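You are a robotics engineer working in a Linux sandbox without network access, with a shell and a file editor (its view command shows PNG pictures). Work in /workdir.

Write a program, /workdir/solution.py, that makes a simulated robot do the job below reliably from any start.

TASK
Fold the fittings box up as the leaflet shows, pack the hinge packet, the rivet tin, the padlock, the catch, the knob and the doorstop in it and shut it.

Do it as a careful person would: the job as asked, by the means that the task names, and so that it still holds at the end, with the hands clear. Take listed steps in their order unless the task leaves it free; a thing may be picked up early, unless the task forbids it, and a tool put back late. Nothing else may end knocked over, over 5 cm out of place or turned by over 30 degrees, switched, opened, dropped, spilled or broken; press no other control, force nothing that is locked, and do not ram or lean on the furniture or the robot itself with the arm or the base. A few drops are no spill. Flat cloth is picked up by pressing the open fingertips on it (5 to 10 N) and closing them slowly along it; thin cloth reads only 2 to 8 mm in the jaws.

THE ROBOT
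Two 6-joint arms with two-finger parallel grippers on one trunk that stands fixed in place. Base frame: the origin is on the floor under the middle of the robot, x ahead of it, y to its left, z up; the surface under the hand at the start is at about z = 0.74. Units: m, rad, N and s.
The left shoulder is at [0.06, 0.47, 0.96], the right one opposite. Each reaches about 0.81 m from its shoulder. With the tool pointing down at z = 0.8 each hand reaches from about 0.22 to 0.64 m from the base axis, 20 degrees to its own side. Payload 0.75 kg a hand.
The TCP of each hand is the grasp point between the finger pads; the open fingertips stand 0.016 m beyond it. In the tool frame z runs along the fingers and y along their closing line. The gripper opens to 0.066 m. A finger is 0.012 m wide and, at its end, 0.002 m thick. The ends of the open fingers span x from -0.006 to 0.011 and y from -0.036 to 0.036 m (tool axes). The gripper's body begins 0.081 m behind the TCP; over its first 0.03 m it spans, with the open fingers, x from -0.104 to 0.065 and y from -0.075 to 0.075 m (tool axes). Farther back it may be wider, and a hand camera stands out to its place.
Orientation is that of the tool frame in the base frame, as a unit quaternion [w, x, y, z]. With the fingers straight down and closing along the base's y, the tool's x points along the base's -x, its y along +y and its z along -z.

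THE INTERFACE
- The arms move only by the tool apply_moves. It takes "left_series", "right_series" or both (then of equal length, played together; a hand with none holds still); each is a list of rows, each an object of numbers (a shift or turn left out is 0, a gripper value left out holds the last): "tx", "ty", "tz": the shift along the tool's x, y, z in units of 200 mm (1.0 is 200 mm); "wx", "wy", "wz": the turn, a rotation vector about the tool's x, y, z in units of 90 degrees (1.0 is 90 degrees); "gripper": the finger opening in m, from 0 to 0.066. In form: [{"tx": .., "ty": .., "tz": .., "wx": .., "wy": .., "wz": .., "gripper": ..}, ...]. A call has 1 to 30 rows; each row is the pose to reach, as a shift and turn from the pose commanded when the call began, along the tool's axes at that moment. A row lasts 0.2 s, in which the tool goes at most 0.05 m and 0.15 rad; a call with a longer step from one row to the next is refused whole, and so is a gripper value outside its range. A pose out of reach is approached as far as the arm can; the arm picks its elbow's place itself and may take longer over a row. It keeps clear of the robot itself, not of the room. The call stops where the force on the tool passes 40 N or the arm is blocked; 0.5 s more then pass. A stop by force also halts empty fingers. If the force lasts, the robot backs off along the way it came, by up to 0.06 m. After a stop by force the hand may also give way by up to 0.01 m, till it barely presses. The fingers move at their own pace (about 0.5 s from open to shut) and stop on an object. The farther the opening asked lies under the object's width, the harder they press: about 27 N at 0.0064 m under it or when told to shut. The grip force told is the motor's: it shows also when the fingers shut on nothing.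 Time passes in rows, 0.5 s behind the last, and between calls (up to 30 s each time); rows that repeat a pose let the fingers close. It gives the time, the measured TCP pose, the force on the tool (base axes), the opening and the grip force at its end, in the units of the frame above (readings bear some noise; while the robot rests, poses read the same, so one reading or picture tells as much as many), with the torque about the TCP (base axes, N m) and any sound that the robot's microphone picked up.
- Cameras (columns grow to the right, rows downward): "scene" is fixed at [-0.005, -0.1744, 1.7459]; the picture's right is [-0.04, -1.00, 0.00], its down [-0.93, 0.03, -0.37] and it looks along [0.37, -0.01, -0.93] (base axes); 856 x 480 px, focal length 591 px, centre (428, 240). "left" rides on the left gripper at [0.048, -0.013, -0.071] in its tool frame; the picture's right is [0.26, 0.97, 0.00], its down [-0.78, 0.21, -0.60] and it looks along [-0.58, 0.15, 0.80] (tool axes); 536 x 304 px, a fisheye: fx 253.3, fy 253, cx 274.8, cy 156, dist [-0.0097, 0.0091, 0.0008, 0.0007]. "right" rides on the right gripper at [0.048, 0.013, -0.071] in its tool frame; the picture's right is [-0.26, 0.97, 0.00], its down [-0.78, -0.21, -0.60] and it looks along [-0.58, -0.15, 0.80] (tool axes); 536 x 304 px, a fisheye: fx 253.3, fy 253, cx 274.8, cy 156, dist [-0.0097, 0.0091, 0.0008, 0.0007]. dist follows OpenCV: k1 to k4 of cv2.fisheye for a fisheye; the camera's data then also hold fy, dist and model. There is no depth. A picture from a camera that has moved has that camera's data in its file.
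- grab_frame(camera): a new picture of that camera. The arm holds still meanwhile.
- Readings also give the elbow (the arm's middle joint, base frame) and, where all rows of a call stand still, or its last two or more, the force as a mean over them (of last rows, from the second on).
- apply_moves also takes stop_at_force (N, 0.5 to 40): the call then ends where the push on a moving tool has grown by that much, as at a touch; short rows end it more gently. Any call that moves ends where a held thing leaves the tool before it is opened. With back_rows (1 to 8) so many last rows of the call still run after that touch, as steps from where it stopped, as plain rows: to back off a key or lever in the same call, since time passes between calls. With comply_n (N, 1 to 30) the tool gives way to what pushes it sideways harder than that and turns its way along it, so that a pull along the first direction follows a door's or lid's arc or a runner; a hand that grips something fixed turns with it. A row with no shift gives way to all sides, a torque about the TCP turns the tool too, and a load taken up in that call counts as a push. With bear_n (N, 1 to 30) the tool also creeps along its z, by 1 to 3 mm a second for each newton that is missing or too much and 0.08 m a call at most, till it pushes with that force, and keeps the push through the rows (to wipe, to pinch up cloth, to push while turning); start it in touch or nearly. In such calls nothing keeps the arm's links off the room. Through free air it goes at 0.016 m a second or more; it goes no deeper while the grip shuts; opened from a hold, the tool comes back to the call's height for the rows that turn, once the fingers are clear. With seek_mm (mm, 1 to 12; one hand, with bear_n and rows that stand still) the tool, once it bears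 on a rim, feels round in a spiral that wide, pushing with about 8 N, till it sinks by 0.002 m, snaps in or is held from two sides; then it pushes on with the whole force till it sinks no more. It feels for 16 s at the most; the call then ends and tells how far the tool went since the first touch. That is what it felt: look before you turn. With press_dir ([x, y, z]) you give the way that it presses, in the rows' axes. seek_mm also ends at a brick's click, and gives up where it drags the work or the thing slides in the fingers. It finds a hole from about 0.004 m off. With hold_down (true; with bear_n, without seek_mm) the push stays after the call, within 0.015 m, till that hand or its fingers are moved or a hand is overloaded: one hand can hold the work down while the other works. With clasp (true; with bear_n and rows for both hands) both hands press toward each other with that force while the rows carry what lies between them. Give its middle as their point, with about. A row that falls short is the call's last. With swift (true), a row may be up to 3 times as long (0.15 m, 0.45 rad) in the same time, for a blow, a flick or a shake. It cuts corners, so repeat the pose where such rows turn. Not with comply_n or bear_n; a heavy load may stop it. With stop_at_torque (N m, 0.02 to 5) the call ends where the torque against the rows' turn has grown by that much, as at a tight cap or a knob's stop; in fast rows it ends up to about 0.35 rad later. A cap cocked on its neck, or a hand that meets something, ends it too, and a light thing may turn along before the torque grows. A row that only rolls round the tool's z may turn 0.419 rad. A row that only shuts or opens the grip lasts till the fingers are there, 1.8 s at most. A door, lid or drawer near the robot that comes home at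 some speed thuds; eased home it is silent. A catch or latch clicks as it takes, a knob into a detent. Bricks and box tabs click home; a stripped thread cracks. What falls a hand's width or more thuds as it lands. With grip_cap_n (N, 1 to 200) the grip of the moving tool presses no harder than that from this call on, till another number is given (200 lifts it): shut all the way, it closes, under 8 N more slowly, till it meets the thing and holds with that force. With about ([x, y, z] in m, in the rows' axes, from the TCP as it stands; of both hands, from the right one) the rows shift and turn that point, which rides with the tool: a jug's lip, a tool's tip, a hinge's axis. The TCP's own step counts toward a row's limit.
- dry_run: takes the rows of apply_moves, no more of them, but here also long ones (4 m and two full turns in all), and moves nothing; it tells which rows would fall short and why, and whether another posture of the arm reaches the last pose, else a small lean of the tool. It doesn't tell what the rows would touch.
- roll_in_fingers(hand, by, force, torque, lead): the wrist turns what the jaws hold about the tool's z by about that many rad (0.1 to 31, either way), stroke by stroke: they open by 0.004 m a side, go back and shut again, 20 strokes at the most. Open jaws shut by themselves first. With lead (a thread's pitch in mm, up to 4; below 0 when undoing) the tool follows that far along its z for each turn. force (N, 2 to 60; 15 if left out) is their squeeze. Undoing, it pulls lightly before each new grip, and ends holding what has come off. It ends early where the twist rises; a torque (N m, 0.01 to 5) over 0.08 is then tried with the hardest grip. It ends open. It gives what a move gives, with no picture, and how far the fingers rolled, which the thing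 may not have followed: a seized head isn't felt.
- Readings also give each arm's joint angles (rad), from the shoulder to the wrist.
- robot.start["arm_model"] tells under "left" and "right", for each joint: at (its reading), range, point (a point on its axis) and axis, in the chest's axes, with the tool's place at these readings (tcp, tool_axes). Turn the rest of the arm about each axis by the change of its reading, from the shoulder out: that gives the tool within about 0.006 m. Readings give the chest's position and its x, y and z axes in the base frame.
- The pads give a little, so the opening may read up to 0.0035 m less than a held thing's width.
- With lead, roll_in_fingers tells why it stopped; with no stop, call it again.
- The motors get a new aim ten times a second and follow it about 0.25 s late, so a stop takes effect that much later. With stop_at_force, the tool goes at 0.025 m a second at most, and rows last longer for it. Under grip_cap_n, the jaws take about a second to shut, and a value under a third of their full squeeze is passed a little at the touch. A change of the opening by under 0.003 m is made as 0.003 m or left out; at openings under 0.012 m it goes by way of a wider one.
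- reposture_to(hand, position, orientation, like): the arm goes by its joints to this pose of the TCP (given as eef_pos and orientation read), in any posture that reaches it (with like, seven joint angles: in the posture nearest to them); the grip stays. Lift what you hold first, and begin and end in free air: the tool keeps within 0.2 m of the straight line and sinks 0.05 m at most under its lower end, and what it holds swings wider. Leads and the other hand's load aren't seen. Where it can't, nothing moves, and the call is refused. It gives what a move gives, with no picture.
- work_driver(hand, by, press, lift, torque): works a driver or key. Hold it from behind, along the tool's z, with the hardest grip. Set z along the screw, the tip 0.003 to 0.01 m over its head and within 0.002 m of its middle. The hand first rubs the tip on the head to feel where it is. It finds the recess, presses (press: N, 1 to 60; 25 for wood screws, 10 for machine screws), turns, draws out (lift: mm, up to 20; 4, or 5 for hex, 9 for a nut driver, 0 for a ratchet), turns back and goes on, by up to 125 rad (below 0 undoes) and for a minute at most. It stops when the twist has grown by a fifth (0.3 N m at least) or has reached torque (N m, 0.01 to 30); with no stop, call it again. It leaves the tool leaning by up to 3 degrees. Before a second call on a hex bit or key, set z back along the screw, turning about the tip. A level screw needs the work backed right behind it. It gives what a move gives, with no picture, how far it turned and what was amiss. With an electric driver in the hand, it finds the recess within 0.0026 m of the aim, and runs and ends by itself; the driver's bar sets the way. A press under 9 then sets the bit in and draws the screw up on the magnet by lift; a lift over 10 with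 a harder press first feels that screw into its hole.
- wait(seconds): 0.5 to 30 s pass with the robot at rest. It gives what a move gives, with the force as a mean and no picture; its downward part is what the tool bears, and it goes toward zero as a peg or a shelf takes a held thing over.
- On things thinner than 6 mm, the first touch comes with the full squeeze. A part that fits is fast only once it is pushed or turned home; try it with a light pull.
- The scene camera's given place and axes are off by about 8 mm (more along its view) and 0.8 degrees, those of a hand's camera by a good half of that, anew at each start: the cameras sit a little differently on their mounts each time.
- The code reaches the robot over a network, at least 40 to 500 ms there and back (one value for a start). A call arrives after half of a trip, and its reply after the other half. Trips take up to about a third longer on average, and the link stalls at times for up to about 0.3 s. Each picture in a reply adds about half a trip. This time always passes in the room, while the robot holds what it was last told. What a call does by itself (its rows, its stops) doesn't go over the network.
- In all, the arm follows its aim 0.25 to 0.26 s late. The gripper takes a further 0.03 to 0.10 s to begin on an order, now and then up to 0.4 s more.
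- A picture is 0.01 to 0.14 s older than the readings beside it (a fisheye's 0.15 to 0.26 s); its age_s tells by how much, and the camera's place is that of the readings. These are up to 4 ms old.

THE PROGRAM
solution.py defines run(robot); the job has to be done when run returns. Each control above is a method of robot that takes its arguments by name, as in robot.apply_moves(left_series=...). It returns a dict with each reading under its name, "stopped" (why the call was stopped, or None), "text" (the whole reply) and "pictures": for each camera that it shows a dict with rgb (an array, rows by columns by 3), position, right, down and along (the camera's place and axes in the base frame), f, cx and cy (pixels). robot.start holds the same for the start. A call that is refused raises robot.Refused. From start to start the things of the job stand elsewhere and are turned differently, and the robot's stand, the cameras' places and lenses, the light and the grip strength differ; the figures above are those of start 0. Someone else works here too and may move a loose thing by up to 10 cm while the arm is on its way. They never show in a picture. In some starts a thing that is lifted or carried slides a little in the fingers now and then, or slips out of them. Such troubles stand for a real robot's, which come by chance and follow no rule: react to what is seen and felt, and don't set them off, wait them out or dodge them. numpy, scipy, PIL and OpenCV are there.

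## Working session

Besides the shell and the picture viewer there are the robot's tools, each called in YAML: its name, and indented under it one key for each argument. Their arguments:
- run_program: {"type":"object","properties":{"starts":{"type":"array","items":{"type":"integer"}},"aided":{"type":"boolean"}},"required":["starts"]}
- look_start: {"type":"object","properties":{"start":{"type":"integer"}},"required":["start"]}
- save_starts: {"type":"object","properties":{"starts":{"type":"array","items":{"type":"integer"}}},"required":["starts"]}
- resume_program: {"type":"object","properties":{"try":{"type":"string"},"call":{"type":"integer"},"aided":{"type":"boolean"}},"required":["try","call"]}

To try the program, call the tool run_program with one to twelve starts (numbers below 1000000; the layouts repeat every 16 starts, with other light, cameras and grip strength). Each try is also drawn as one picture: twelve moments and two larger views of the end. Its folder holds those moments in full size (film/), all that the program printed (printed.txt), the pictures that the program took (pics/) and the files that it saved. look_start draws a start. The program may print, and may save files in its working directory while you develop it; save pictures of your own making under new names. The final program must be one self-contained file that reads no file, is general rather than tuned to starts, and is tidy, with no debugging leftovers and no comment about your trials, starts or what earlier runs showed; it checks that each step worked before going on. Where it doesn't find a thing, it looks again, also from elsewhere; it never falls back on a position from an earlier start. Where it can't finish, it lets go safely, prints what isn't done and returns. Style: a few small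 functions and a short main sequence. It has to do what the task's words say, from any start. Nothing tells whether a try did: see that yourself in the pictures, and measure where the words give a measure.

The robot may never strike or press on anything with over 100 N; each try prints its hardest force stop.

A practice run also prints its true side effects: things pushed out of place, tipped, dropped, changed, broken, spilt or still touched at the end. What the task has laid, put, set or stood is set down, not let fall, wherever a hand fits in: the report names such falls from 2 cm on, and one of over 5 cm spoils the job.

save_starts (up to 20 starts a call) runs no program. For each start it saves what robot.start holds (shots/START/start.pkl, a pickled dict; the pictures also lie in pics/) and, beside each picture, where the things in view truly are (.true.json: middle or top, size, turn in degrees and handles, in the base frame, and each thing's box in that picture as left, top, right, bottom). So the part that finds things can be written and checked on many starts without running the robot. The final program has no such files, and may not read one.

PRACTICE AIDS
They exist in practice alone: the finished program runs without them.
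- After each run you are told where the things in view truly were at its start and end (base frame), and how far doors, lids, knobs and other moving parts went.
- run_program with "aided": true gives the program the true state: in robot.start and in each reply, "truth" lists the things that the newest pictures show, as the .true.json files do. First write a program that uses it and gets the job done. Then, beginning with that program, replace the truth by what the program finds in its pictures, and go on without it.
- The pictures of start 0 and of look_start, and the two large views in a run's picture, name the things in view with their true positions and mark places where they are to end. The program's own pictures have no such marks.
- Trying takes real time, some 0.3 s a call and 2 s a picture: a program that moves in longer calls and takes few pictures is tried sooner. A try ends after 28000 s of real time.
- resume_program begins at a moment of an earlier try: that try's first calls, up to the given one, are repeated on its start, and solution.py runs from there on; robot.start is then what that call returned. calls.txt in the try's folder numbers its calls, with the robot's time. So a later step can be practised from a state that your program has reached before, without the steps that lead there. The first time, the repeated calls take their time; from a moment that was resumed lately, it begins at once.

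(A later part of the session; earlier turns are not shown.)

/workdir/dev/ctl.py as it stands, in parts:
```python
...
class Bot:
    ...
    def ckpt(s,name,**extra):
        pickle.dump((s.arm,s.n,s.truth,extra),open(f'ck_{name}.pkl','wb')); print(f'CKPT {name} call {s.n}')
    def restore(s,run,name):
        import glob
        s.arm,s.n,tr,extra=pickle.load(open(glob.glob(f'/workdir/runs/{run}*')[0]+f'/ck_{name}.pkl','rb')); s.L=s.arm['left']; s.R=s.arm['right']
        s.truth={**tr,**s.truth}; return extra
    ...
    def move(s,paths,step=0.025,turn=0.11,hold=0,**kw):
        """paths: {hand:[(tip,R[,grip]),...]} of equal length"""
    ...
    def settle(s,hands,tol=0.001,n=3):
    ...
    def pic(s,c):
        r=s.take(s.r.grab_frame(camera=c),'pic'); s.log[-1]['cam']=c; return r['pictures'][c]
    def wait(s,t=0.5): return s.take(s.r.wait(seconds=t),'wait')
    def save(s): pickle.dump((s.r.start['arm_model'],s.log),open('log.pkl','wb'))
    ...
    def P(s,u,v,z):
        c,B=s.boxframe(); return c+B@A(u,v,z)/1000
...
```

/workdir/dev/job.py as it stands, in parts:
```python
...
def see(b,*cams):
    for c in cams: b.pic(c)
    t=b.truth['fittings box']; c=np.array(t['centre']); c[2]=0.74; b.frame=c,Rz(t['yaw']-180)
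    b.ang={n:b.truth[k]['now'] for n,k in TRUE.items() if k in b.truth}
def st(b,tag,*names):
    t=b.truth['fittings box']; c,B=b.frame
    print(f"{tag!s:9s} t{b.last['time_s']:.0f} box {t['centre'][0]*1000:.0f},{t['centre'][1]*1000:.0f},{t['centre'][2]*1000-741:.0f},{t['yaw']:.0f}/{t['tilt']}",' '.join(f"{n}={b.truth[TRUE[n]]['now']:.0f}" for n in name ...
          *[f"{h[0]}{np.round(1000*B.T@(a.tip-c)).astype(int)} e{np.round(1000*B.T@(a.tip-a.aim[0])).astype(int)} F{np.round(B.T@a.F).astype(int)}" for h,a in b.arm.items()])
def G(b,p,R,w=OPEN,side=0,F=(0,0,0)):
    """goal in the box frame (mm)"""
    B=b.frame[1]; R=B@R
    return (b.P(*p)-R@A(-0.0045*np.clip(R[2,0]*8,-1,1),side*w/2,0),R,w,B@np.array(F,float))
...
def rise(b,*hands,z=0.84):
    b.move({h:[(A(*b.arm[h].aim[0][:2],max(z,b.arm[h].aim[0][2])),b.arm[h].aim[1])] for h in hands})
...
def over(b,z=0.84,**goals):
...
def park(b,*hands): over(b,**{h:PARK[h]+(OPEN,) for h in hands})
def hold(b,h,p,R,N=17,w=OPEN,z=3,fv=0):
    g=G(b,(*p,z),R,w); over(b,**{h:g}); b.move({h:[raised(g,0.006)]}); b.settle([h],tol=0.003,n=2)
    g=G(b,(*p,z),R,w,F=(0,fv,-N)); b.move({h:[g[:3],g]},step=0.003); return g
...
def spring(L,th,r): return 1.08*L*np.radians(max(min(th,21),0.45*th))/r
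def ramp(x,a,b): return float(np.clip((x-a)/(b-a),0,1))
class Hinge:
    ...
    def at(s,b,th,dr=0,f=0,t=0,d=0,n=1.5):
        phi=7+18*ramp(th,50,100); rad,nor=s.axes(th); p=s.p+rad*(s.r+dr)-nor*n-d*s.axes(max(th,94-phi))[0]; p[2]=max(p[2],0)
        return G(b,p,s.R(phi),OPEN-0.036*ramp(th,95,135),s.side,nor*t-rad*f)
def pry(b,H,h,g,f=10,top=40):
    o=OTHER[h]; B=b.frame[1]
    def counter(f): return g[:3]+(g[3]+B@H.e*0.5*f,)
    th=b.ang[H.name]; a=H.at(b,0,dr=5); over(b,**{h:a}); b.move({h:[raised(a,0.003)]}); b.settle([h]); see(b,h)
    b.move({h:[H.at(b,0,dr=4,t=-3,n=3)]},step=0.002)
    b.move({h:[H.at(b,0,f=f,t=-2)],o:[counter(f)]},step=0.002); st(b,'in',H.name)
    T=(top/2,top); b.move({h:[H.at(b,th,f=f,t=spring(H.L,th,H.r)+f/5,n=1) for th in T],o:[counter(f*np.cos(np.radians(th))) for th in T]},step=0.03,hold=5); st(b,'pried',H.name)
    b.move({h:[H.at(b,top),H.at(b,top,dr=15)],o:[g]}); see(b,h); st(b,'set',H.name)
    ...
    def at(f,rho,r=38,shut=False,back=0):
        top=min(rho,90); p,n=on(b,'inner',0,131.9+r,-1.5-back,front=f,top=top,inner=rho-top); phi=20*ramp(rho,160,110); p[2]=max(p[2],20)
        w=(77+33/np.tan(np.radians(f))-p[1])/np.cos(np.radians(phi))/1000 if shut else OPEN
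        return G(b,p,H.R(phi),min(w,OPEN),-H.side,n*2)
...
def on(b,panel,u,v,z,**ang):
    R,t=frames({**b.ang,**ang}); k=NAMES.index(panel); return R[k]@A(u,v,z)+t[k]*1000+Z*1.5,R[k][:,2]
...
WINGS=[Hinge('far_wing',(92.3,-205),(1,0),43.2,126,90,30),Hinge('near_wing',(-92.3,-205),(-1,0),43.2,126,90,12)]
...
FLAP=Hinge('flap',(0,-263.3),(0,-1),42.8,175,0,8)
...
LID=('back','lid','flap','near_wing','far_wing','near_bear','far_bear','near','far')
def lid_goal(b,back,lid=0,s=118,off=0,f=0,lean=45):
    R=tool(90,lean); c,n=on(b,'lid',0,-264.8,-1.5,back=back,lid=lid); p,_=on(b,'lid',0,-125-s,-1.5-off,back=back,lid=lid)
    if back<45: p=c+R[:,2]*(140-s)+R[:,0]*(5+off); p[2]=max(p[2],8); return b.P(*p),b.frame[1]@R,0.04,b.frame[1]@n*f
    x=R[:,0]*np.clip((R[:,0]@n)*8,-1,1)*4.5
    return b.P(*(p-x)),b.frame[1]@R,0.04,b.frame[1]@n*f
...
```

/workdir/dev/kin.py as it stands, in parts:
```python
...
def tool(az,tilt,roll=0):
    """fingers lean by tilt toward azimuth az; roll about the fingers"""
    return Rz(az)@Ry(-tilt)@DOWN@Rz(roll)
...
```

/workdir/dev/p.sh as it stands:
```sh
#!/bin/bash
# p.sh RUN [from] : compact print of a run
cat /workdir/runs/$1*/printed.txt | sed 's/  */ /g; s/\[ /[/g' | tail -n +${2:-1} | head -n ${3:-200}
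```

resume_program:
  try: "046_start3"
  call: 349
  aided: true

```text
start 3: the program ran to its end; ended at 718 s after 118 calls; force stops 0; side effects: none; picture: runs/049_start3/film.png
truly, at the start (base frame, m): fittings box middle [0.431, 0.046, 0.741], turned 175.0 degrees; hinge packet middle [0.342, -0.304, 0.75], turned -164.0 degrees; fittings box inside top [0.431, 0.045, 0.743], turned 175.0 degrees; rivet tin middle [0.45, -0.361, 0.75], turned 37.0 degrees; padlock middle [0.686, -0.288, 0.748], turned 63.0 degrees; catch middle [0.304, 0.286, 0.748], turned -53.0 degrees; knob middle [0.542, 0.375, 0.752], turned 35.0 degrees; doorstop middle [0.468, 0.294, 0.751], turned -63.0 degrees; fittings box right front ear middle [0.318, 0.157, 0.741], turned to -0.0 degrees (shut 90.0, open 0.0); fittings box inner wall middle [0.445, 0.203, 0.741], turned to -0.0 degrees (shut 90.0, open 0.0); fittings box wall top middle [0.442, 0.174, 0.741], turned to -0.0 degrees (shut 90.0, open 0.0); fittings box front wall middle [0.44, 0.146, 0.741], turned to -0.0 degrees (shut 90.0, open 0.0); fittings box right lid wing middle [0.302, -0.14, 0.741], turned to 0.0 degrees (shut 90.0, open 0.0); fittings box lid middle [0.413, -0.147, 0.741], turned to 0.0 degrees (shut 90.0, open 0.0); fittings box right back ear middle [0.3, -0.041, 0.741], turned to 0.0 degrees (shut 90.0, open 0.0); fittings box right side middle [0.309, 0.058, 0.741], turned to 0.0 degrees (shut 90.0, open 0.0)
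truly, at the end (base frame, m): fittings box middle [0.389, 0.035, 0.741], turned -177.0 degrees; hinge packet middle [0.342, 0.006, 0.753], turned -86.0 degrees; fittings box inside top [0.389, 0.033, 0.743], turned -177.0 degrees; rivet tin middle [0.441, -0.001, 0.753], turned 142.0 degrees; padlock middle [0.685, -0.288, 0.748], turned 63.0 degrees; catch middle [0.443, 0.062, 0.751], turned -87.0 degrees; knob middle [0.336, 0.071, 0.755], turned -53.0 degrees; doorstop middle [0.385, 0.069, 0.754], turned -149.0 degrees; fittings box wall top middle [0.386, 0.106, 0.793], turned to 85.8 degrees (shut 90.0, open 0.0); fittings box inner wall middle [0.386, 0.102, 0.768], turned to 93.3 degrees (shut 90.0, open 0.0); fittings box front wall middle [0.386, 0.109, 0.767], turned to 89.4 degrees (shut 90.0, open 0.0); fittings box right side middle [0.292, 0.03, 0.767], turned to 89.1 degrees (shut 90.0, open 0.0); fittings box left side middle [0.486, 0.039, 0.767], turned to 88.9 degrees (shut 90.0, open 0.0); fittings box right back ear middle [0.324, -0.042, 0.767], turned to 84.8 degrees (shut 90.0, open 0.0); fittings box left back ear middle [0.461, -0.035, 0.768], turned to 85.3 degrees (shut 90.0, open 0.0); fittings box back wall middle [0.394, -0.06, 0.757], turned to 37.1 degrees (shut 90.0, open 0.0)
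truly, parts that move: fittings box right front ear turns from 90 (shut) to 0 (open) degrees: -0 at the start, -0 to 89.6 on the way, 89.6 at the end; fittings box inner wall turns from 90 (shut) to 0 (open) degrees: -0 at the start, -0 to 93.3 on the way, 93.3 at the end; fittings box wall top turns from 90 (shut) to 0 (open) degrees: -0 at the start, -0 to 85.9 on the way, 85.8 at the end; fittings box front wall turns from 90 (shut) to 0 (open) degrees: -0 at the start, -0 to 89.8 on the way, 89.4 at the end; fittings box right lid wing turns from 90 (shut) to 0 (open) degrees: 0 at the start, 0 to 81.7 on the way, 81.7 at the end; fittings box lid turns from 90 (shut) to 0 (open) degrees: 0 at the start, 0 to 0.4 on the way, 0.1 at the end; fittings box right back ear turns from 90 (shut) to 0 (open) degrees: 0 at the start, 0 to 85.1 on the way, 84.8 at the end; fittings box right side turns from 90 (shut) to 0 (open) degrees: 0 at the start, 0 to 89.1 on the way, 89.1 at the end
hinge packet [ 0.342 -0.304  0.74 ] -164.0 [0.079, 0.025, 0.02] az 16.0 lean 0 15
hinge packet [ 0.394 -0.321  0.74 ] -163.0 [0.079, 0.025, 0.02] az 17.0 lean 0 15
hinge packet width 0.0243 [-0.  0. -2.]
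hinge packet [-48. -27.  13.] -86.0 0
packed    t585 box 387,35,0,-177/0 back=39 lid=0 flap=60 l[-38 390 243] e[-2  2  3] F[ 1 -1  0] r[-50 -19 107] e[ 2 -1  7] F[ 2  3 -6]
rivet tin [ 0.45  -0.361  0.74 ] 37.0 [0.039, 0.039, 0.02] az -15 lean 20 11
rivet tin width 0.0377 [ 0.  1. -0.]
rivet tin [ 50. -38.  13.] 142.0 0
packed    t615 box 389,35,0,-177/0 back=39 lid=0 flap=60 l[-41 390 244] e[-2  3  4] F[ 1 -1 -1] r[ 50 -31  98] e[ 2 -3 -2] F[ 2  2 -6]
padlock [ 0.686 -0.288  0.74 ] 63.0 [0.054, 0.034, 0.016] az 63.0 lean 40 6
padlock width 0.0 [ 2. -0.  4.]
padlock [ 279. -338.    8.] 63.0 0
packed    t645 box 389,35,0,-177/0 back=37 lid=0 flap=60 l[-41 390 244] e[-2  3  4] F[ 0  0 -1] r[ -1 -25 101] e[ 1 -2  1] F[ 3  2 -7]
catch [0.304 0.286 0.74 ] -53.0 [0.046, 0.028, 0.016] az -53.0 lean 0 14
catch width 0.0177 [ 2.  0. -1.]
catch [55. 24. 11.] -87.0 0
packed    t672 box 389,35,0,-177/0 back=37 lid=0 flap=60 l[50 19 98] e[ 0  1 -2] F[ 1 -3 -6] r[ -85 -452  245] e[-2 -1  5] F[4 1 1]
knob [0.542 0.375 0.74 ] 35.0 [0.03, 0.03, 0.024] az 0 lean 0 15
knob width 0.026 [-1.  1. -5.]
knob [-51.  39.  15.] -53.0 0
packed    t695 box 389,35,0,-177/0 back=37 lid=0 flap=60 l[-50  35 100] e[2 1 0] F[ 1  0 -7] r[ -85 -452  245] e[-2 -1  5] F[2 0 0]
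doorstop [0.468 0.294 0.74 ] -63.0 [0.034, 0.034, 0.022] az 0 lean 0 15
doorstop width 0.0285 [ 0. -2.  1.]
doorstop [-2. 34. 14.] -149.0 0
packed    t718 box 389,35,0,-177/0 back=37 lid=0 flap=60 l[-2 28 98] e[ 0  2 -2] F[ 1 -1 -6] r[ -85 -452  245] e[-2 -1  5] F[0 0 1]
CKPT packed call 467
```

```bash
cd /workdir; python3 dev/mos.py 049 all 4 0.75; ls runs/049*/pics | wc -l
```

```text
54
```

View /workdir/tmp/a.png

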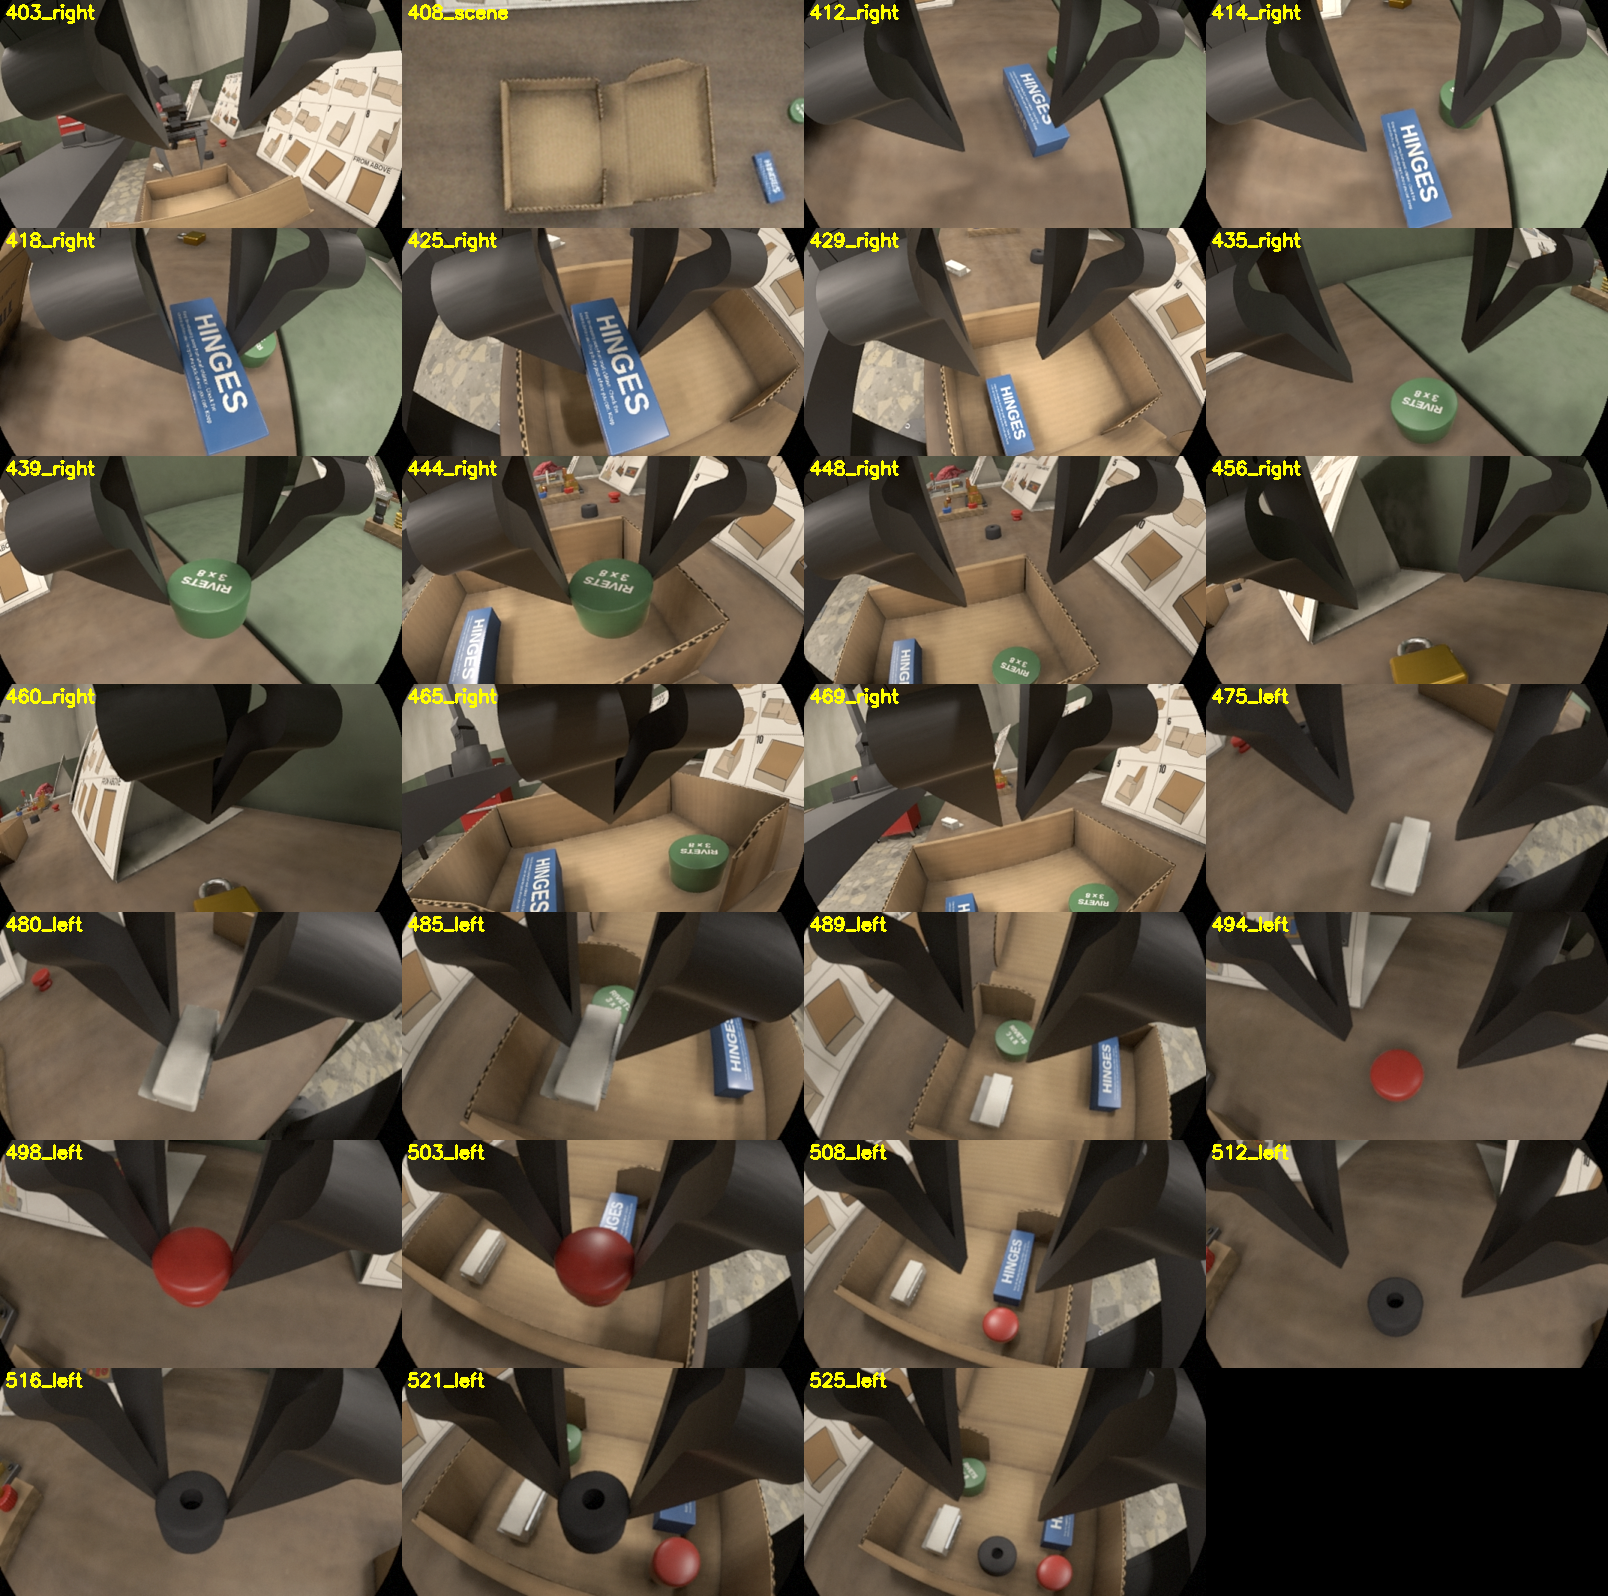

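```bash
cd /workdir; cat >> dev/job.py <<'E'
def flap_goal(b,lid,flap,r=33,off=0,f=0):
    R=tool(-90,45); p,n=on(b,'flap',0,-263.3-r,-1.5-off,back=90,lid=lid,flap=flap); x=R[:,0]*np.clip((R[:,0]@n)*8,-1,1)*4.5
    return b.P(*(p-x)),b.frame[1]@R,0.04,b.frame[1]@n*f
def shut(b):
    g=hold(b,'left',(0,69),HL,w=0.04,z=55,fv=-3); see(b,'left')
    th=b.ang['back']+0.73*b.ang['lid']; a=lid_goal(b,th,s=160); over(b,z=0.96,right=a); b.move({'right':[a]}); b.settle(['right'],tol=0.002); see(b,'right')
    b.move({'right':[lid_goal(b,th)]},step=0.008); b.move({'right':[lid_goal(b,t,f=0.7) for t in(40,50,60,70,80,90)]},step=0.02); b.pic('left'); st(b,90,*LID)
    for T in((10,20,30),(40,),(50,)):
        b.move({'right':[lid_goal(b,90,t,f=1.5) for t in T]},step=0.015); b.pic('left'); st(b,T[-1],*LID)
    return g
def tuck(b,g):
    b.move({'left':[g[:3],G(b,(0,130,90),HL,0.04),G(b,(0,120,125),HL,0.04)]}); b.move({'right':[lid_goal(b,90,62,f=1.5)]},step=0.015); b.settle(['right'],tol=0.002); see(b,'left'); st(b,62,*LID)
    fl=b.ang['flap']; b.move({'left':[flap_goal(b,62,fl,off=12)]}); b.settle(['left'],tol=0.002); see(b,'left'); st(b,'at',*LID[:3])
    for T in((fl,fl+10,fl+20),(max(fl+20,95),),(105,115)):
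        b.move({'left':[flap_goal(b,62,t,f=3) for t in T]},step=0.008); b.pic('left'); st(b,T[-1],*LID[:3])
    b.move({'left':[flap_goal(b,71,109,f=3)],'right':[lid_goal(b,90,71,f=2)]},step=0.006); b.pic('left'); st(b,71,*LID[:3])
    b.move({'right':[lid_goal(b,90,78,f=3)]},step=0.006); b.pic('left'); st(b,78,*LID[:3])
    b.move({'left':[G(b,(0,110,80),HL,0.04)]},step=0.01); b.pic('left'); st(b,'left',*LID[:3])
    b.move({'right':[lid_goal(b,90,90,f=4),lid_goal(b,90,90,f=12)]},step=0.006); b.pic('left'); st(b,'home',*LID); b.wait(6)
    b.move({'right':[lid_goal(b,90,90,off=40)]},step=0.01); b.pic('left'); st(b,'free',*LID); b.wait(10); b.pic('left'); st(b,'free',*LID)
E
cat > solution.py <<'E'
import sys; sys.path.insert(0,'/workdir/dev')
from job import *
def run(robot):
    b=Bot(robot); b.__dict__.update(b.restore('049','packed'))
    g=shut(b); b.ckpt('half',frame=b.frame,ang=b.ang,g=g)
    tuck(b,g); park(b,'left','right'); b.pic('scene'); st(b,'end',*LID)
    b.save()
E
```

```text
(no output)
```

resume_program:
  try: "049_start3"
  call: 467
  aided: true

```text
start 3: the program crashed; ended at 748 s after 23 calls; force stops 1, the hardest at 40 N; side effects: order box lid is still touched; picture: runs/050_start3/film.png
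truly, at the start (base frame, m): fittings box middle [0.431, 0.046, 0.741], turned 175.0 degrees; hinge packet middle [0.342, -0.304, 0.75], turned -164.0 degrees; fittings box inside top [0.431, 0.045, 0.743], turned 175.0 degrees; rivet tin middle [0.45, -0.361, 0.75], turned 37.0 degrees; padlock middle [0.686, -0.288, 0.748], turned 63.0 degrees; catch middle [0.304, 0.286, 0.748], turned -53.0 degrees; knob middle [0.542, 0.375, 0.752], turned 35.0 degrees; doorstop middle [0.468, 0.294, 0.751], turned -63.0 degrees; fittings box right front ear middle [0.318, 0.157, 0.741], turned to -0.0 degrees (shut 90.0, open 0.0); fittings box inner wall middle [0.445, 0.203, 0.741], turned to -0.0 degrees (shut 90.0, open 0.0); fittings box wall top middle [0.442, 0.174, 0.741], turned to -0.0 degrees (shut 90.0, open 0.0); fittings box front wall middle [0.44, 0.146, 0.741], turned to -0.0 degrees (shut 90.0, open 0.0); fittings box right lid wing middle [0.302, -0.14, 0.741], turned to 0.0 degrees (shut 90.0, open 0.0); fittings box lid middle [0.413, -0.147, 0.741], turned to 0.0 degrees (shut 90.0, open 0.0); fittings box right back ear middle [0.3, -0.041, 0.741], turned to 0.0 degrees (shut 90.0, open 0.0); fittings box right side middle [0.309, 0.058, 0.741], turned to 0.0 degrees (shut 90.0, open 0.0)
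truly, at the end (base frame, m): fittings box middle [0.398, 0.071, 0.741], turned -178.0 degrees; hinge packet middle [0.35, 0.042, 0.753], turned -88.0 degrees; rivet tin middle [0.451, 0.034, 0.753], turned 142.0 degrees; padlock middle [0.686, -0.288, 0.748], turned 63.0 degrees; fittings box lid middle [0.4, 0.043, 0.845], turned to 40.7 degrees (shut 90.0, open 0.0); fittings box lid flap middle [0.397, 0.109, 0.892], turned to 60.5 degrees (shut 90.0, open 0.0); fittings box wall top middle [0.395, 0.142, 0.793], turned to 85.7 degrees (shut 90.0, open 0.0); fittings box right lid wing middle [0.303, 0.055, 0.834], turned to 78.2 degrees (shut 90.0, open 0.0); fittings box left lid wing middle [0.493, 0.063, 0.834], turned to 83.9 degrees (shut 90.0, open 0.0); fittings box front wall middle [0.395, 0.145, 0.767], turned to 89.4 degrees (shut 90.0, open 0.0); fittings box inner wall middle [0.395, 0.138, 0.768], turned to 93.5 degrees (shut 90.0, open 0.0); fittings box back wall middle [0.401, -0.003, 0.767], turned to 90.5 degrees (shut 90.0, open 0.0); fittings box right back ear middle [0.333, -0.002, 0.768], turned to 91.1 degrees (shut 90.0, open 0.0); fittings box left back ear middle [0.47, 0.004, 0.767], turned to 91.9 degrees (shut 90.0, open 0.0); fittings box right side middle [0.301, 0.066, 0.767], turned to 88.7 degrees (shut 90.0, open 0.0); fittings box left side middle [0.495, 0.075, 0.767], turned to 89.0 degrees (shut 90.0, open 0.0)
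truly, parts that move: fittings box right front ear turns from 90 (shut) to 0 (open) degrees: -0 at the start, -0 to -0 on the way, -0 at the end; fittings box inner wall turns from 90 (shut) to 0 (open) degrees: -0 at the start, -0 to 93.5 on the way, 93.5 at the end; fittings box wall top turns from 90 (shut) to 0 (open) degrees: -0 at the start, -0 to 85.9 on the way, 85.7 at the end; fittings box front wall turns from 90 (shut) to 0 (open) degrees: -0 at the start, -0 to 90.6 on the way, 89.4 at the end; fittings box right lid wing turns from 90 (shut) to 0 (open) degrees: 0 at the start, 0 to 81.7 on the way, 78.2 at the end; fittings box lid turns from 90 (shut) to 0 (open) degrees: 0 at the start, -0.8 to 41 on the way, 40.7 at the end; fittings box right back ear turns from 90 (shut) to 0 (open) degrees: 0 at the start, 0 to 91.1 on the way, 91.1 at the end; fittings box right side turns from 90 (shut) to 0 (open) degrees: 0 at the start, 0 to 89.1 on the way, 88.7 at the end
90        t736 box 391,36,0,-176/0 back=38 lid=6 flap=60 near_wing=82 far_wing=84 near_bear=85 far_bear=85 near=89 far=89 l[-1 67 57] e[-1  1 -2] F[-1  2 27] r[  3 -77 169] e[3 2 2] F[-8 -8  0]
30        t738 box 391,36,0,-176/0 back=38 lid=27 flap=60 near_wing=82 far_wing=84 near_bear=85 far_bear=85 near=89 far=89 l[-1 67 57] e[-1  1 -2] F[-1  3 26] r[  2 -19 156] e[2 0 4] F[ -8 -10   2]
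40        t740 box 391,36,0,-176/0 back=38 lid=37 flap=60 near_wing=82 far_wing=84 near_bear=85 far_bear=85 near=89 far=89 l[-1 67 57] e[-1  1 -2] F[-1  2 28] r[  2  -1 145] e[2 0 3] F[ -7 -10   4]
50        t741 box 391,37,6,-176/4 back=38 lid=41 flap=60 near_wing=81 far_wing=84 near_bear=85 far_bear=85 near=89 far=89 l[ 0 70 56] e[ 0  4 -2] F[-4 11 33] r[  3  16 144] e[ 3 -1 12] F[-14 -21  12]
CKPT half call 485
   !! stops so far: 1, the hardest at 40 N
   !! stopped in row 1 (right hand): the force on the tool passed its limit at 40 N (the readings are from after the stop); the commanded pose is now the measured one
Traceback (most recent call last):
  File "solution.py", line 6, in run
    tuck(b,g); park(b,'left','right'); b.pic('scene'); st(b,'end',*LID)
    ~~~~^^^^^
  File "/workdir/dev/job.py", line 189, in tuck
    b.move({'left':[g[:3],G(b,(0,130,90),HL,0.04),G(b,(0,120,125),HL,0.04)]}); b.move({'right':[lid_goal(b,90,62,f=1.5)]},step=0.015); b.settle(['right'],tol=0.002); see(b,'left'); st(b,62,*LID)
                                                                                                                                       ~~~~~~~~^^^^^^^^^^^^^^^^^^^^^
  File "/workdir/dev/ctl.py", line 130, in settle
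    s.play(seq,tag='settle')
    ~~~~~~^^^^^^^^^^^^^^^^^^
  File "/workdir/dev/ctl.py", line 118, in play
    if r['stopped'] or 'out of reach' in r['text']: s.save(); raise RuntimeError('stopped')
                                                              ^^^^^^^^^^^^^^^^^^^^^^^^^^^^^
RuntimeError: stopped
```

```bash
cd /workdir; dev/p.sh 044 | tail -22; dev/p.sh 045 | head -40; cat runs/044*/solution.py runs/045*/solution.py; python3 dev/mos.py 050 all 3 1
```

```text
 !! stopped in row 1 (right hand): the force on the tool passed its limit at 40 N (the readings are from after the stop) (hand on the other arm); the commanded pose is now the measured one
Traceback (most recent call last):
 File "solution.py", line 15, in run
 b.ang['flap']=0; crease(b,FLAP,'right',g,125)
 ~~~~~~^^^^^^^^^^^^^^^^^^^^^^
 File "/workdir/dev/job.py", line 71, in crease
 bend(b,H,h,end,**kw)
 ~~~~^^^^^^^^^^^^^^^^
 File "/workdir/dev/job.py", line 66, in bend
 b.move({h:[H.at(b,t,f=150/H.r*ramp(t,80,40),t=spring(H.L,t,H.r-d),d=d) for t in T]},step=0.015); st(b,'bent',H.name,*show); b.settle([h],tol=0.002); b.wait(dwell); st(b,'bent',H.name,*show)
 ~~~~~~~~^^^^^^^^^^^^^^^
 File "/workdir/dev/ctl.py", line 130, in settle
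 s.play(seq,tag='settle')
 ~~~~~~^^^^^^^^^^^^^^^^^^
 File "/workdir/dev/ctl.py", line 118, in play
 if r['stopped'] or 'out of reach' in r['text']: s.save(); raise RuntimeError('stopped')
 ^^^^^^^^^^^^^^^^^^^^^^^^^^^^^
RuntimeError: stopped
 near -9 call 238
in t388 box 390,125,0,-180/0 flap=1 l[0 -163 7] e[0 1 1] F[1 5 21] r[3 -270 4] e[-2 4 0] F[-8 -18 4]
pried t390 box 390,126,1,-180/0 flap=0 l[-1 -163 7] e[-1 1 0] F[-5 8 21] r[-10 -234 37] e[-15 30 4] F[1 0 -8]
set t391 box 390,126,1,-180/0 flap=0 l[1 -165 6] e[0 2 0] F[2 -1 27] r[5 -279 42] e[-1 -1 0] F[8 9 -6]
in t400 box 389,126,1,-180/0 flap=1 l[1 -165 7] e[0 2 0] F[0 7 20] r[7 -270 6] e[3 3 1] F[-8 -21 5]
pried t402 box 389,126,1,-179/0 flap=51 l[1 -164 7] e[0 2 0] F[1 3 20] r[7 -253 39] e[3 11 7] F[-2 -12 1]
set t404 box 389,126,1,-179/0 flap=22 l[-1 -164 6] e[0 2 0] F[-3 2 27] r[0 -276 42] e[0 0 0] F[9 8 -6]
bent t408 box 389,126,1,-179/0 flap=125 l[-1 -164 6] e[0 2 0] F[-2 1 27] r[0 -226 35] e[-5 5 0] F[-1 -3 8]
bent t417 box 389,126,1,-179/0 flap=115 l[-1 -164 6] e[0 2 0] F[-2 2 27] r[9 -230 39] e[4 1 4] F[-1 -3 -4]
rest t421 box 389,126,1,-179/0 flap=66 l[-1 -164 6] e[0 2 0] F[-3 2 27] r[5 -248 103] e[1 4 11] F[0 1 -7]
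CKPT flap call 279
dragged t431 box 388,34,1,-177/0 l[3 -162 8] e[19 12 2] F[13 -5 11] r[-61 -451 243] e[-1 -1 3] F[7 2 0]
IK FAIL right [0.315 0.006 0.764] 0.0053 [1.09 0.85 1.18 -0.02 1.11 -3.06]
IK FAIL right [0.315 0.006 0.764] 0.0053 [1.09 0.85 1.18 -0.02 1.11 -3.06]
ear t466 box 387,36,0,-178/0 near_bear=144 near=89 l[-1 64 57] e[-1 -2 -1] F[-1 2 27] r[-72 -27 24] e[1 0 0] F[4 4 6]
IK FAIL right [0.315 0.006 0.764] 0.0053 [1.09 0.85 1.18 -0.02 1.11 -3.06]
rest t471 box 387,36,0,-178/0 near_bear=84 near=89 l[-1 64 57] e[-1 -2 -1] F[-2 1 28] r[-47 -74 98] e[1 -1 -2] F[0 0 -6]
ear t497 box 387,36,1,-178/0 far_bear=147 far=89 l[-1 64 57] e[-1 -2 -1] F[-1 2 28] r[73 -28 24] e[-1 0 0] F[0 0 -4]
rest t502 box 387,36,0,-178/0 far_bear=85 far=89 l[-1 64 57] e[-1 -2 -1] F[0 1 28] r[45 -74 98] e[-3 -1 -2] F[1 2 -7]
CKPT bears call 321
in t511 box 387,35,0,-178/0 back=-0 l[-1 65 57] e[-1 -2 -1] F[-4 6 23] r[6 -226 6] e[2 6 2] F[-5 -5 4]
pried t513 box 387,35,0,-178/0 back=-0 l[-1 65 57] e[-1 -2 -1] F[-1 3 19] r[-5 -181 118] e[-9 15 1] F[0 1 -7]
set t514 box 387,35,1,-178/0 back=-0 l[-1 65 57] e[-1 -2 -1] F[-4 2 26] r[6 -214 125] e[1 -5 -1] F[10 8 -4]
set t514 box 387,35,1,-178/0 back=-0 lid=-0 flap=13 near_wing=82 far_wing=84 near_bear=84 far_bear=85 near=89 far=89 l[-1 65 57] e[-1 -2 -1] F[-4 2 26] r[6 -214 125] e[1 -5 -1] F[10 8 -4]
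in t521 box 387,35,0,-178/0 back=-0 l[-1 65 57] e[-1 -2 -1] F[2 3 24] r[7 -225 6] e[2 7 2] F[-5 -10 10]
pried t524 box 387,35,0,-178/0 back=-0 l[-1 65 57] e[-1 -2 -1] F[-1 3 21] r[-7 -176 120] e[-11 20 2] F[0 0 -7]
set t525 box 387,35,1,-178/0 back=-0 l[-1 65 57] e[-1 -2 -1] F[-1 1 25] r[4 -210 126] e[0 -1 0] F[9 8 -4]
set t525 box 387,35,1,-178/0 back=-0 lid=-0 flap=16 near_wing=82 far_wing=84 near_bear=84 far_bear=85 near=89 far=89 l[-1 65 57] e[-1 -2 -1] F[-1 1 25] r[4 -210 126] e[0 -1 0] F[9 8 -4]
in t533 box 386,35,0,-178/0 back=-0 l[-1 65 57] e[-1 -2 -1] F[-3 6 21] r[-3 -213 7] e[-8 19 3] F[-7 -6 4]
pried t536 box 386,35,0,-178/0 back=-0 l[-1 65 57] e[-1 -2 -1] F[-1 2 21] r[-6 -177 121] e[-11 19 3] F[2 0 -6]
set t537 box 386,35,1,-178/0 back=-0 l[0 65 57] e[-1 -2 -1] F[2 0 25] r[5 -210 128] e[0 -1 2] F[8 8 -4]
set t537 box 386,35,1,-178/0 back=-0 lid=-0 flap=20 near_wing=82 far_wing=84 near_bear=84 far_bear=85 near=89 far=89 l[0 65 57] e[-1 -2 -1] F[2 0 25] r[5 -210 128] e[0 -1 2] F[8 8 -4]
CKPT pried call 353
under t547 box 386,35,1,-178/0 back=-0 lid=-0 flap=21 near_wing=82 far_wing=84 near_bear=84 far_bear=85 near=89 far=89 l[0 65 57] e[-1 -1 -1] F[0 -2 25] r[-1 -251 9] e[-1 2 1] F[-7 -3 5]
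40.0 t550 box 386,35,1,-178/0 back=-0 lid=-0 flap=21 near_wing=82 far_wing=84 near_bear=84 far_bear=85 near=89 far=89 l[0 65 57] e[-1 -1 -1] F[1 -1 25] r[0 -207 108] e[0 3 4] F[1 -1 -7]
70 t552 box 386,35,1,-178/0 back=-0 lid=-0 flap=21 near_wing=82 far_wing=84 near_bear=84 far_bear=85 near=89 far=89 l[0 66 57] e[-1 -1 -1] F[0 0 26] r[-1 -134 160] e[-1 3 4] F[-8 -5 0]
92 t553 box 386,35,1,-178/0 back=-0 lid=-0 flap=21 near_wing=82 far_wing=84 near_bear=84 far_bear=85 near=89 far=89 l[0 66 57] e[-1 -1 -1] F[1 -1 26] r[-1 -72 171] e[-1 1 4] F[-8 -7 2]
CKPT up call 366
import sys; sys.path.insert(0,'/workdir/dev')
from job import *
def run(robot):
    b=Bot(robot); b.__dict__.update(b.restore('035','pre')); g=b.g
    roll_over(b)
    b.move({'right':[g[:3]]}); park(b,'right'); see(b,'left'); carry(b,0.395,0.115); let_go(b,'left'); see(b,'left')
    R=tool(-90,15)
    over(b,left=G(b,(0,68,65),R,0.02)); b.move({'left':[G(b,(0,68,60),R,0.02)]}); b.settle(['left']); see(b,'left')
    b.move({'left':[G(b,(0,68,53),R,0.02),G(b,(0,68,53),R,0.02,F=(0,0,-12))]},hold=2,step=0.003); st(b,'press',*ROLL); rise(b,'left'); see(b,'left'); st(b,'rest',*ROLL)
    b.ckpt('rolled',frame=b.frame,ang=b.ang,g=g)
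    g=hold(b,'left',(0,-178),HL,w=0.04); see(b,'left')
    for H in WINGS:
        b.ang[H.name]=0; crease(b,H,'right',g,150)
    b.ckpt('wings',frame=b.frame,ang=b.ang,g=g)
    b.ang['flap']=0; crease(b,FLAP,'right',g,125)
    b.ckpt('flap',frame=b.frame,ang=b.ang,g=g)
    b.save()
import sys; sys.path.insert(0,'/workdir/dev')
from job import *
def run(robot):
    b=Bot(robot); b.__dict__.update(b.restore('044','wings')); g=b.g
    park(b,'right'); b.move({'left':[g[:3]]}); g=hold(b,'left',(0,-163),HL,w=0.04); see(b,'left')
    b.ang['flap']=0; crease(b,FLAP,'right',g,125)
    b.ckpt('flap',frame=b.frame,ang=b.ang,g=g)
    park(b,'right'); drag(b,'left',None,None,0.39,0.03,g=g,N=17); see(b,'left')
    g=hold(b,'left',(0,69),HL,z=55,fv=-3); see(b,'left')
    for n in('near_bear','far_bear'): ear(b,n,'right',146)
    b.ckpt('bears',frame=b.frame,ang=b.ang,g=g)
    for i in range(3):
        if b.ang['back']+0.73*b.ang['lid']<6: pry(b,BACK,'right',g,6,36); st(b,'set',*LID)
    b.ckpt('pried',frame=b.frame,ang=b.ang,g=g)
    raise_lid(b)
    b.ckpt('up',frame=b.frame,ang=b.ang,g=g)
    b.save()
```

View /workdir/tmp/a.png

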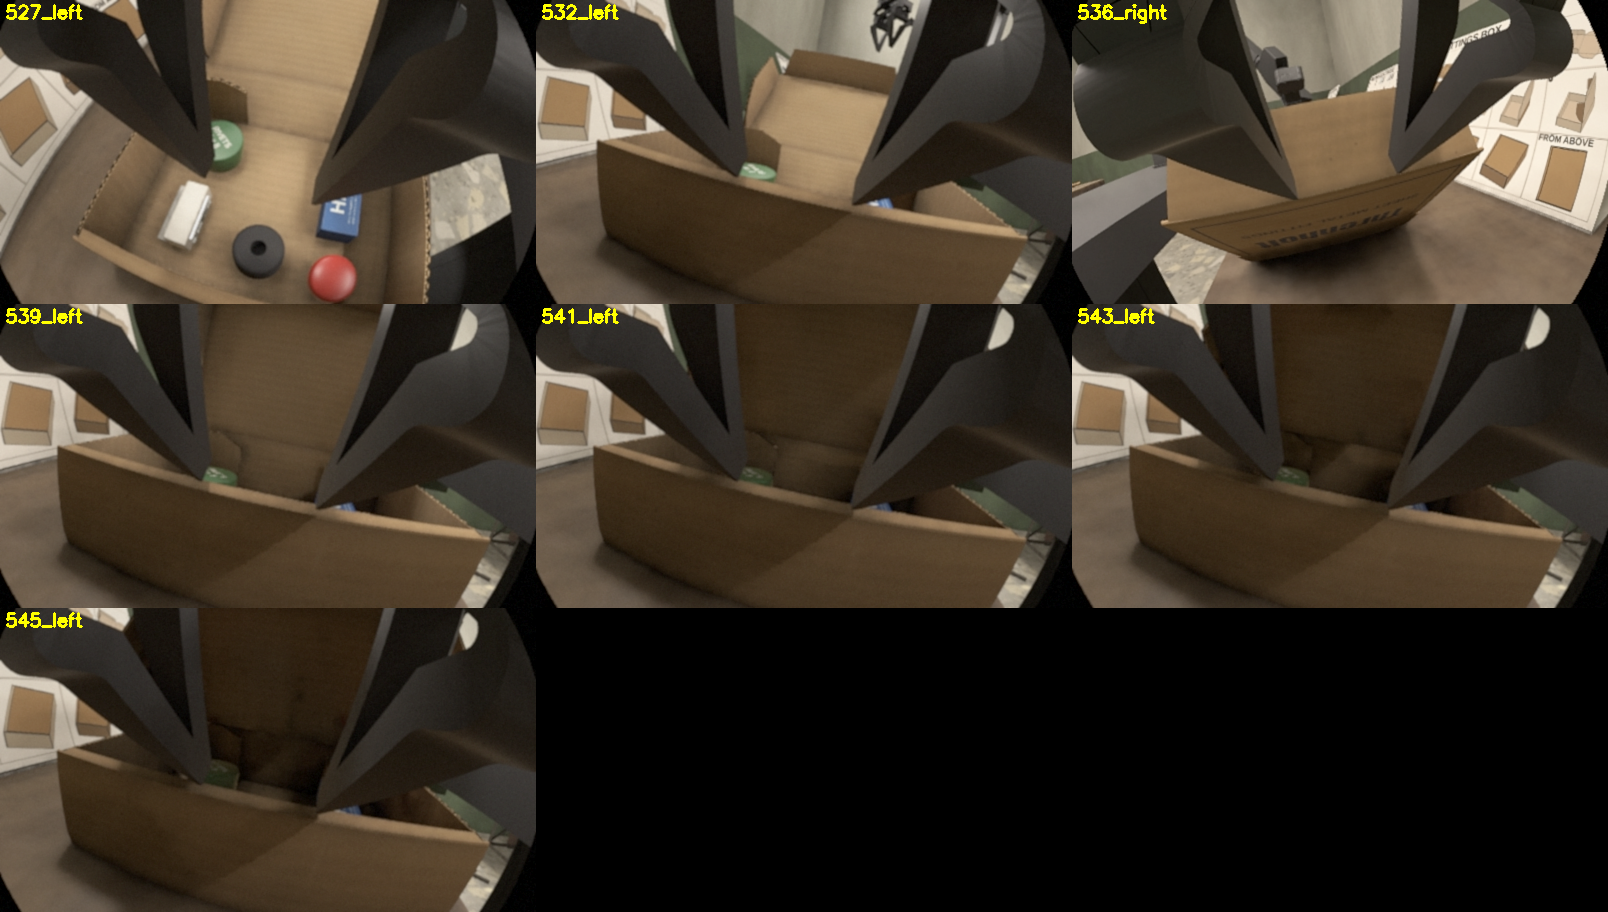

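```bash
cd /workdir; dev/p.sh 044 | head -34; cat runs/044*/calls.txt | sed -n '185,240p' | cut -c1-150
```

```text
85 t243 box 398,73,0,-179/0 front=79 top=68 inner=5 near_fear=97 far_fear=96 l[4 81 60] e[0 0 0] F[-6 7 6] r[0 -55 3] e[-1 -6 -2] F[1 1 26]
112 t244 box 398,73,0,-179/0 front=83 top=92 inner=10 near_fear=96 far_fear=97 l[4 72 40] e[0 -2 1] F[-5 5 6] r[0 -55 3] e[-1 -6 -2] F[1 1 26]
112 t246 box 398,73,0,-179/0 front=81 top=83 inner=32 near_fear=89 far_fear=90 l[8 58 35] e[4 4 2] F[-6 7 11] r[0 -55 3] e[-1 -6 -2] F[1 2 26]
 !! stopped in row 3 (left hand): the held thing left the tool; the commanded pose is now the measured one
150 t249 box 398,74,0,-179/0 front=88 top=94 inner=51 near_fear=90 far_fear=90 l[7 61 22] e[2 -1 2] F[-3 2 0] r[0 -54 4] e[-1 -6 -2] F[-6 -6 21]
 near -5 call 160
low t250 box 398,74,0,-179/0 front=89 top=96 inner=49 near_fear=90 far_fear=90 l[11 59 19] e[6 0 9] F[-9 12 6] r[0 -54 3] e[-1 -6 -2] F[-5 -6 22]
shut t253 box 399,73,1,-179/1 front=89 top=82 inner=84 near_fear=90 far_fear=90 l[12 66 21] e[7 -5 10] F[7 -7 -5] r[1 -54 3] e[-1 -6 -2] F[-5 -7 24]
0.0165
 !! stopped in row 3 (left hand): the held thing left the tool; the commanded pose is now the measured one
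shut t260 box 396,75,1,-178/0 front=90 top=73 inner=99 near_fear=90 far_fear=90 l[8 71 34] e[4 0 7] F[6 -5 -1] r[-1 -53 3] e[-2 -5 -2] F[7 8 17]
0.0112
slid t264 box 396,75,0,-178/0 front=89 top=73 inner=98 near_fear=90 far_fear=90 l[8 70 23] e[4 -1 7] F[1 0 14] r[-1 -54 3] e[-2 -5 -2] F[6 7 16]
held t265 box 397,74,1,-179/0 front=90 top=70 inner=110 near_fear=90 far_fear=90 l[9 71 24] e[5 0 7] F[0 2 -2] r[-1 -54 3] e[-2 -6 -2] F[5 5 18]
carried t278 box 389,117,1,180/0 front=90 top=72 inner=109 l[11 71 23] e[1 0 6] F[-2 0 22] r[-59 -538 244] e[0 -1 4] F[7 1 0]
 !! heard: click, click
press t291 box 389,118,3,180/2 front=90 top=82 inner=97 near=89 far=89 near_fear=90 far_fear=90 l[0 64 54] e[0 0 0] F[5 -3 18] r[-60 -540 244] e[-1 -2 4] F[4 1 -1]
rest t292 box 386,122,1,-180/0 front=90 top=83 inner=96 near=89 far=89 near_fear=90 far_fear=90 l[3 60 102] e[0 0 2] F[0 -1 -7] r[-57 -544 244] e[-1 -2 4] F[4 1 0]
CKPT rolled call 190
in t308 box 387,122,1,179/0 far_wing=1 l[-3 -182 6] e[-3 1 0] F[-9 3 17] r[98 -206 6] e[-5 -5 0] F[26 10 -8]
pried t310 box 388,121,1,179/0 far_wing=13 l[-5 -183 6] e[-5 0 0] F[-9 3 17] r[55 -185 29] e[-38 16 -5] F[7 6 -2]
set t312 box 388,122,1,179/0 far_wing=13 l[-4 -182 6] e[-5 0 0] F[-2 -1 18] r[107 -199 46] e[0 0 2] F[-14 -8 3]
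bent t318 box 388,122,1,179/0 far_wing=163 l[-4 -181 6] e[-5 0 0] F[1 -3 17] r[46 -202 18] e[-10 -1 -8] F[4 3 6]
bent t326 box 387,122,1,179/0 far_wing=130 l[-4 -181 6] e[-5 0 0] F[0 -3 19] r[59 -202 29] e[4 -1 3] F[4 3 -4]
rest t330 box 387,122,1,179/0 far_wing=84 l[-3 -181 6] e[-5 0 0] F[1 -4 18] r[73 -198 101] e[1 3 8] F[1 1 -6]
in t342 box 389,125,1,179/0 near_wing=3 l[-1 -179 5] e[-4 3 0] F[11 -8 18] r[-103 -200 5] e[0 0 0] F[-14 -8 1]
pried t344 box 390,126,1,179/0 near_wing=66 l[0 -178 5] e[-3 4 0] F[4 -2 18] r[-78 -201 40] e[16 -1 6] F[-5 2 -5]
 near -7 call 227
set t346 box 390,126,1,179/0 near_wing=31 l[-3 -182 5] e[-2 4 0] F[-3 6 19] r[-109 -202 45] e[-1 2 3] F[4 10 -7]
 near -13 call 231
bent t351 box 390,126,1,180/0 near_wing=151 l[0 -182 6] e[0 4 0] F[-3 5 16] r[-50 -204 23] e[4 -4 -2] F[-5 -7 8]
bent t360 box 391,126,1,180/0 near_wing=142 l[0 -182 6] e[0 4 0] F[-3 3 16] r[-55 -201 25] e[-1 -1 1] F[2 4 -2]
 near -4 call 235
 near -15 call 236
185 287.6 s apply_moves
186 288.5 s apply_moves
187 288.7 s grab_frame
188 290.8 s apply_moves
189 291.9 s apply_moves
190 292.0 s grab_frame
191 294.6 s apply_moves
192 296.1 s apply_moves
193 297.7 s apply_moves
194 297.9 s grab_frame
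195 301.7 s apply_moves
196 303.1 s apply_moves
197 304.0 s apply_moves
198 305.0 s apply_moves
199 305.8 s apply_moves
200 306.0 s grab_frame
201 307.1 s apply_moves
202 308.4 s apply_moves
203 310.5 s apply_moves
204 311.9 s apply_moves
205 312.1 s grab_frame
206 313.4 s apply_moves
207 314.3 s apply_moves
208 318.0 s apply_moves
209 318.9 s apply_moves
210 319.7 s apply_moves
211 326.4 s wait
212 328.6 s apply_moves
213 329.9 s apply_moves
214 330.1 s grab_frame
215 331.0 s apply_moves
216 332.1 s apply_moves
217 334.4 s apply_moves
218 335.4 s apply_moves
219 336.9 s apply_moves
220 337.8 s apply_moves
221 338.6 s apply_moves
222 339.5 s apply_moves
223 339.7 s grab_frame
224 340.8 s apply_moves
225 342.2 s apply_moves
226 344.3 s apply_moves
227 345.5 s apply_moves
228 345.7 s grab_frame
229 347.0 s apply_moves
230 348.0 s apply_moves
231 351.3 s apply_moves
232 352.1 s apply_moves
233 353.0 s apply_moves
234 359.7 s wait
235 362.0 s apply_moves
236 363.3 s apply_moves
237 363.5 s grab_frame
238 364.4 s apply_moves
239 365.5 s apply_moves
240 369.2 s apply_moves
```

```bash
cd /workdir; cat >> dev/job.py <<'E'
def flat(b,H,h,end=172,dwell=1,d=14,N=6):
    th=b.ang[H.name]; b.move({h:[H.at(b,max(th,30),dr=15),H.at(b,th,dr=6,d=d)]},step=0.015); b.settle([h],tol=0.002)
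    T=np.linspace(th,end,int((end-th)/10)+2)
    b.move({h:[H.at(b,t,f=150/H.r*ramp(t,80,40),t=spring(H.L,t,H.r-d)*(1-0.4*ramp(t,90,150))+N*ramp(t,150,end),d=d) for t in T]},step=0.015); st(b,'bent',H.name)
    if dwell: b.wait(dwell); st(b,'bent',H.name)
    b.arm[h].bias=np.zeros(6); b.move({h:[H.at(b,t,d=d) for t in np.linspace(end,0.6*end-15,8)]}); rise(b,h,z=0.79+H.r/1000); see(b,h); st(b,'rest',H.name)
E
cat > solution.py <<'E'
import sys; sys.path.insert(0,'/workdir/dev')
from job import *
def run(robot):
    b=Bot(robot); b.__dict__.update(b.restore('044','rolled'))
    for H,u,dwell in zip(WINGS,(-30,30),(0,5)):
        g=hold(b,'left',(u,-178),HL,w=0.04); see(b,'left'); b.ang[H.name]=0
        for i in range(4):
            if b.ang[H.name]<9: pry(b,H,'right',g)
        flat(b,H,'right',dwell=dwell); park(b,'right'); b.move({'left':[g[:3]]})
    g=hold(b,'left',(0,-163),HL,w=0.04); see(b,'left'); b.ang['flap']=0
    for i in range(4):
        if b.ang['flap']<9: pry(b,FLAP,'right',g)
    b.ckpt('wings',frame=b.frame,ang=b.ang,g=g)
    b.save()
E
```

```text
(no output)
```

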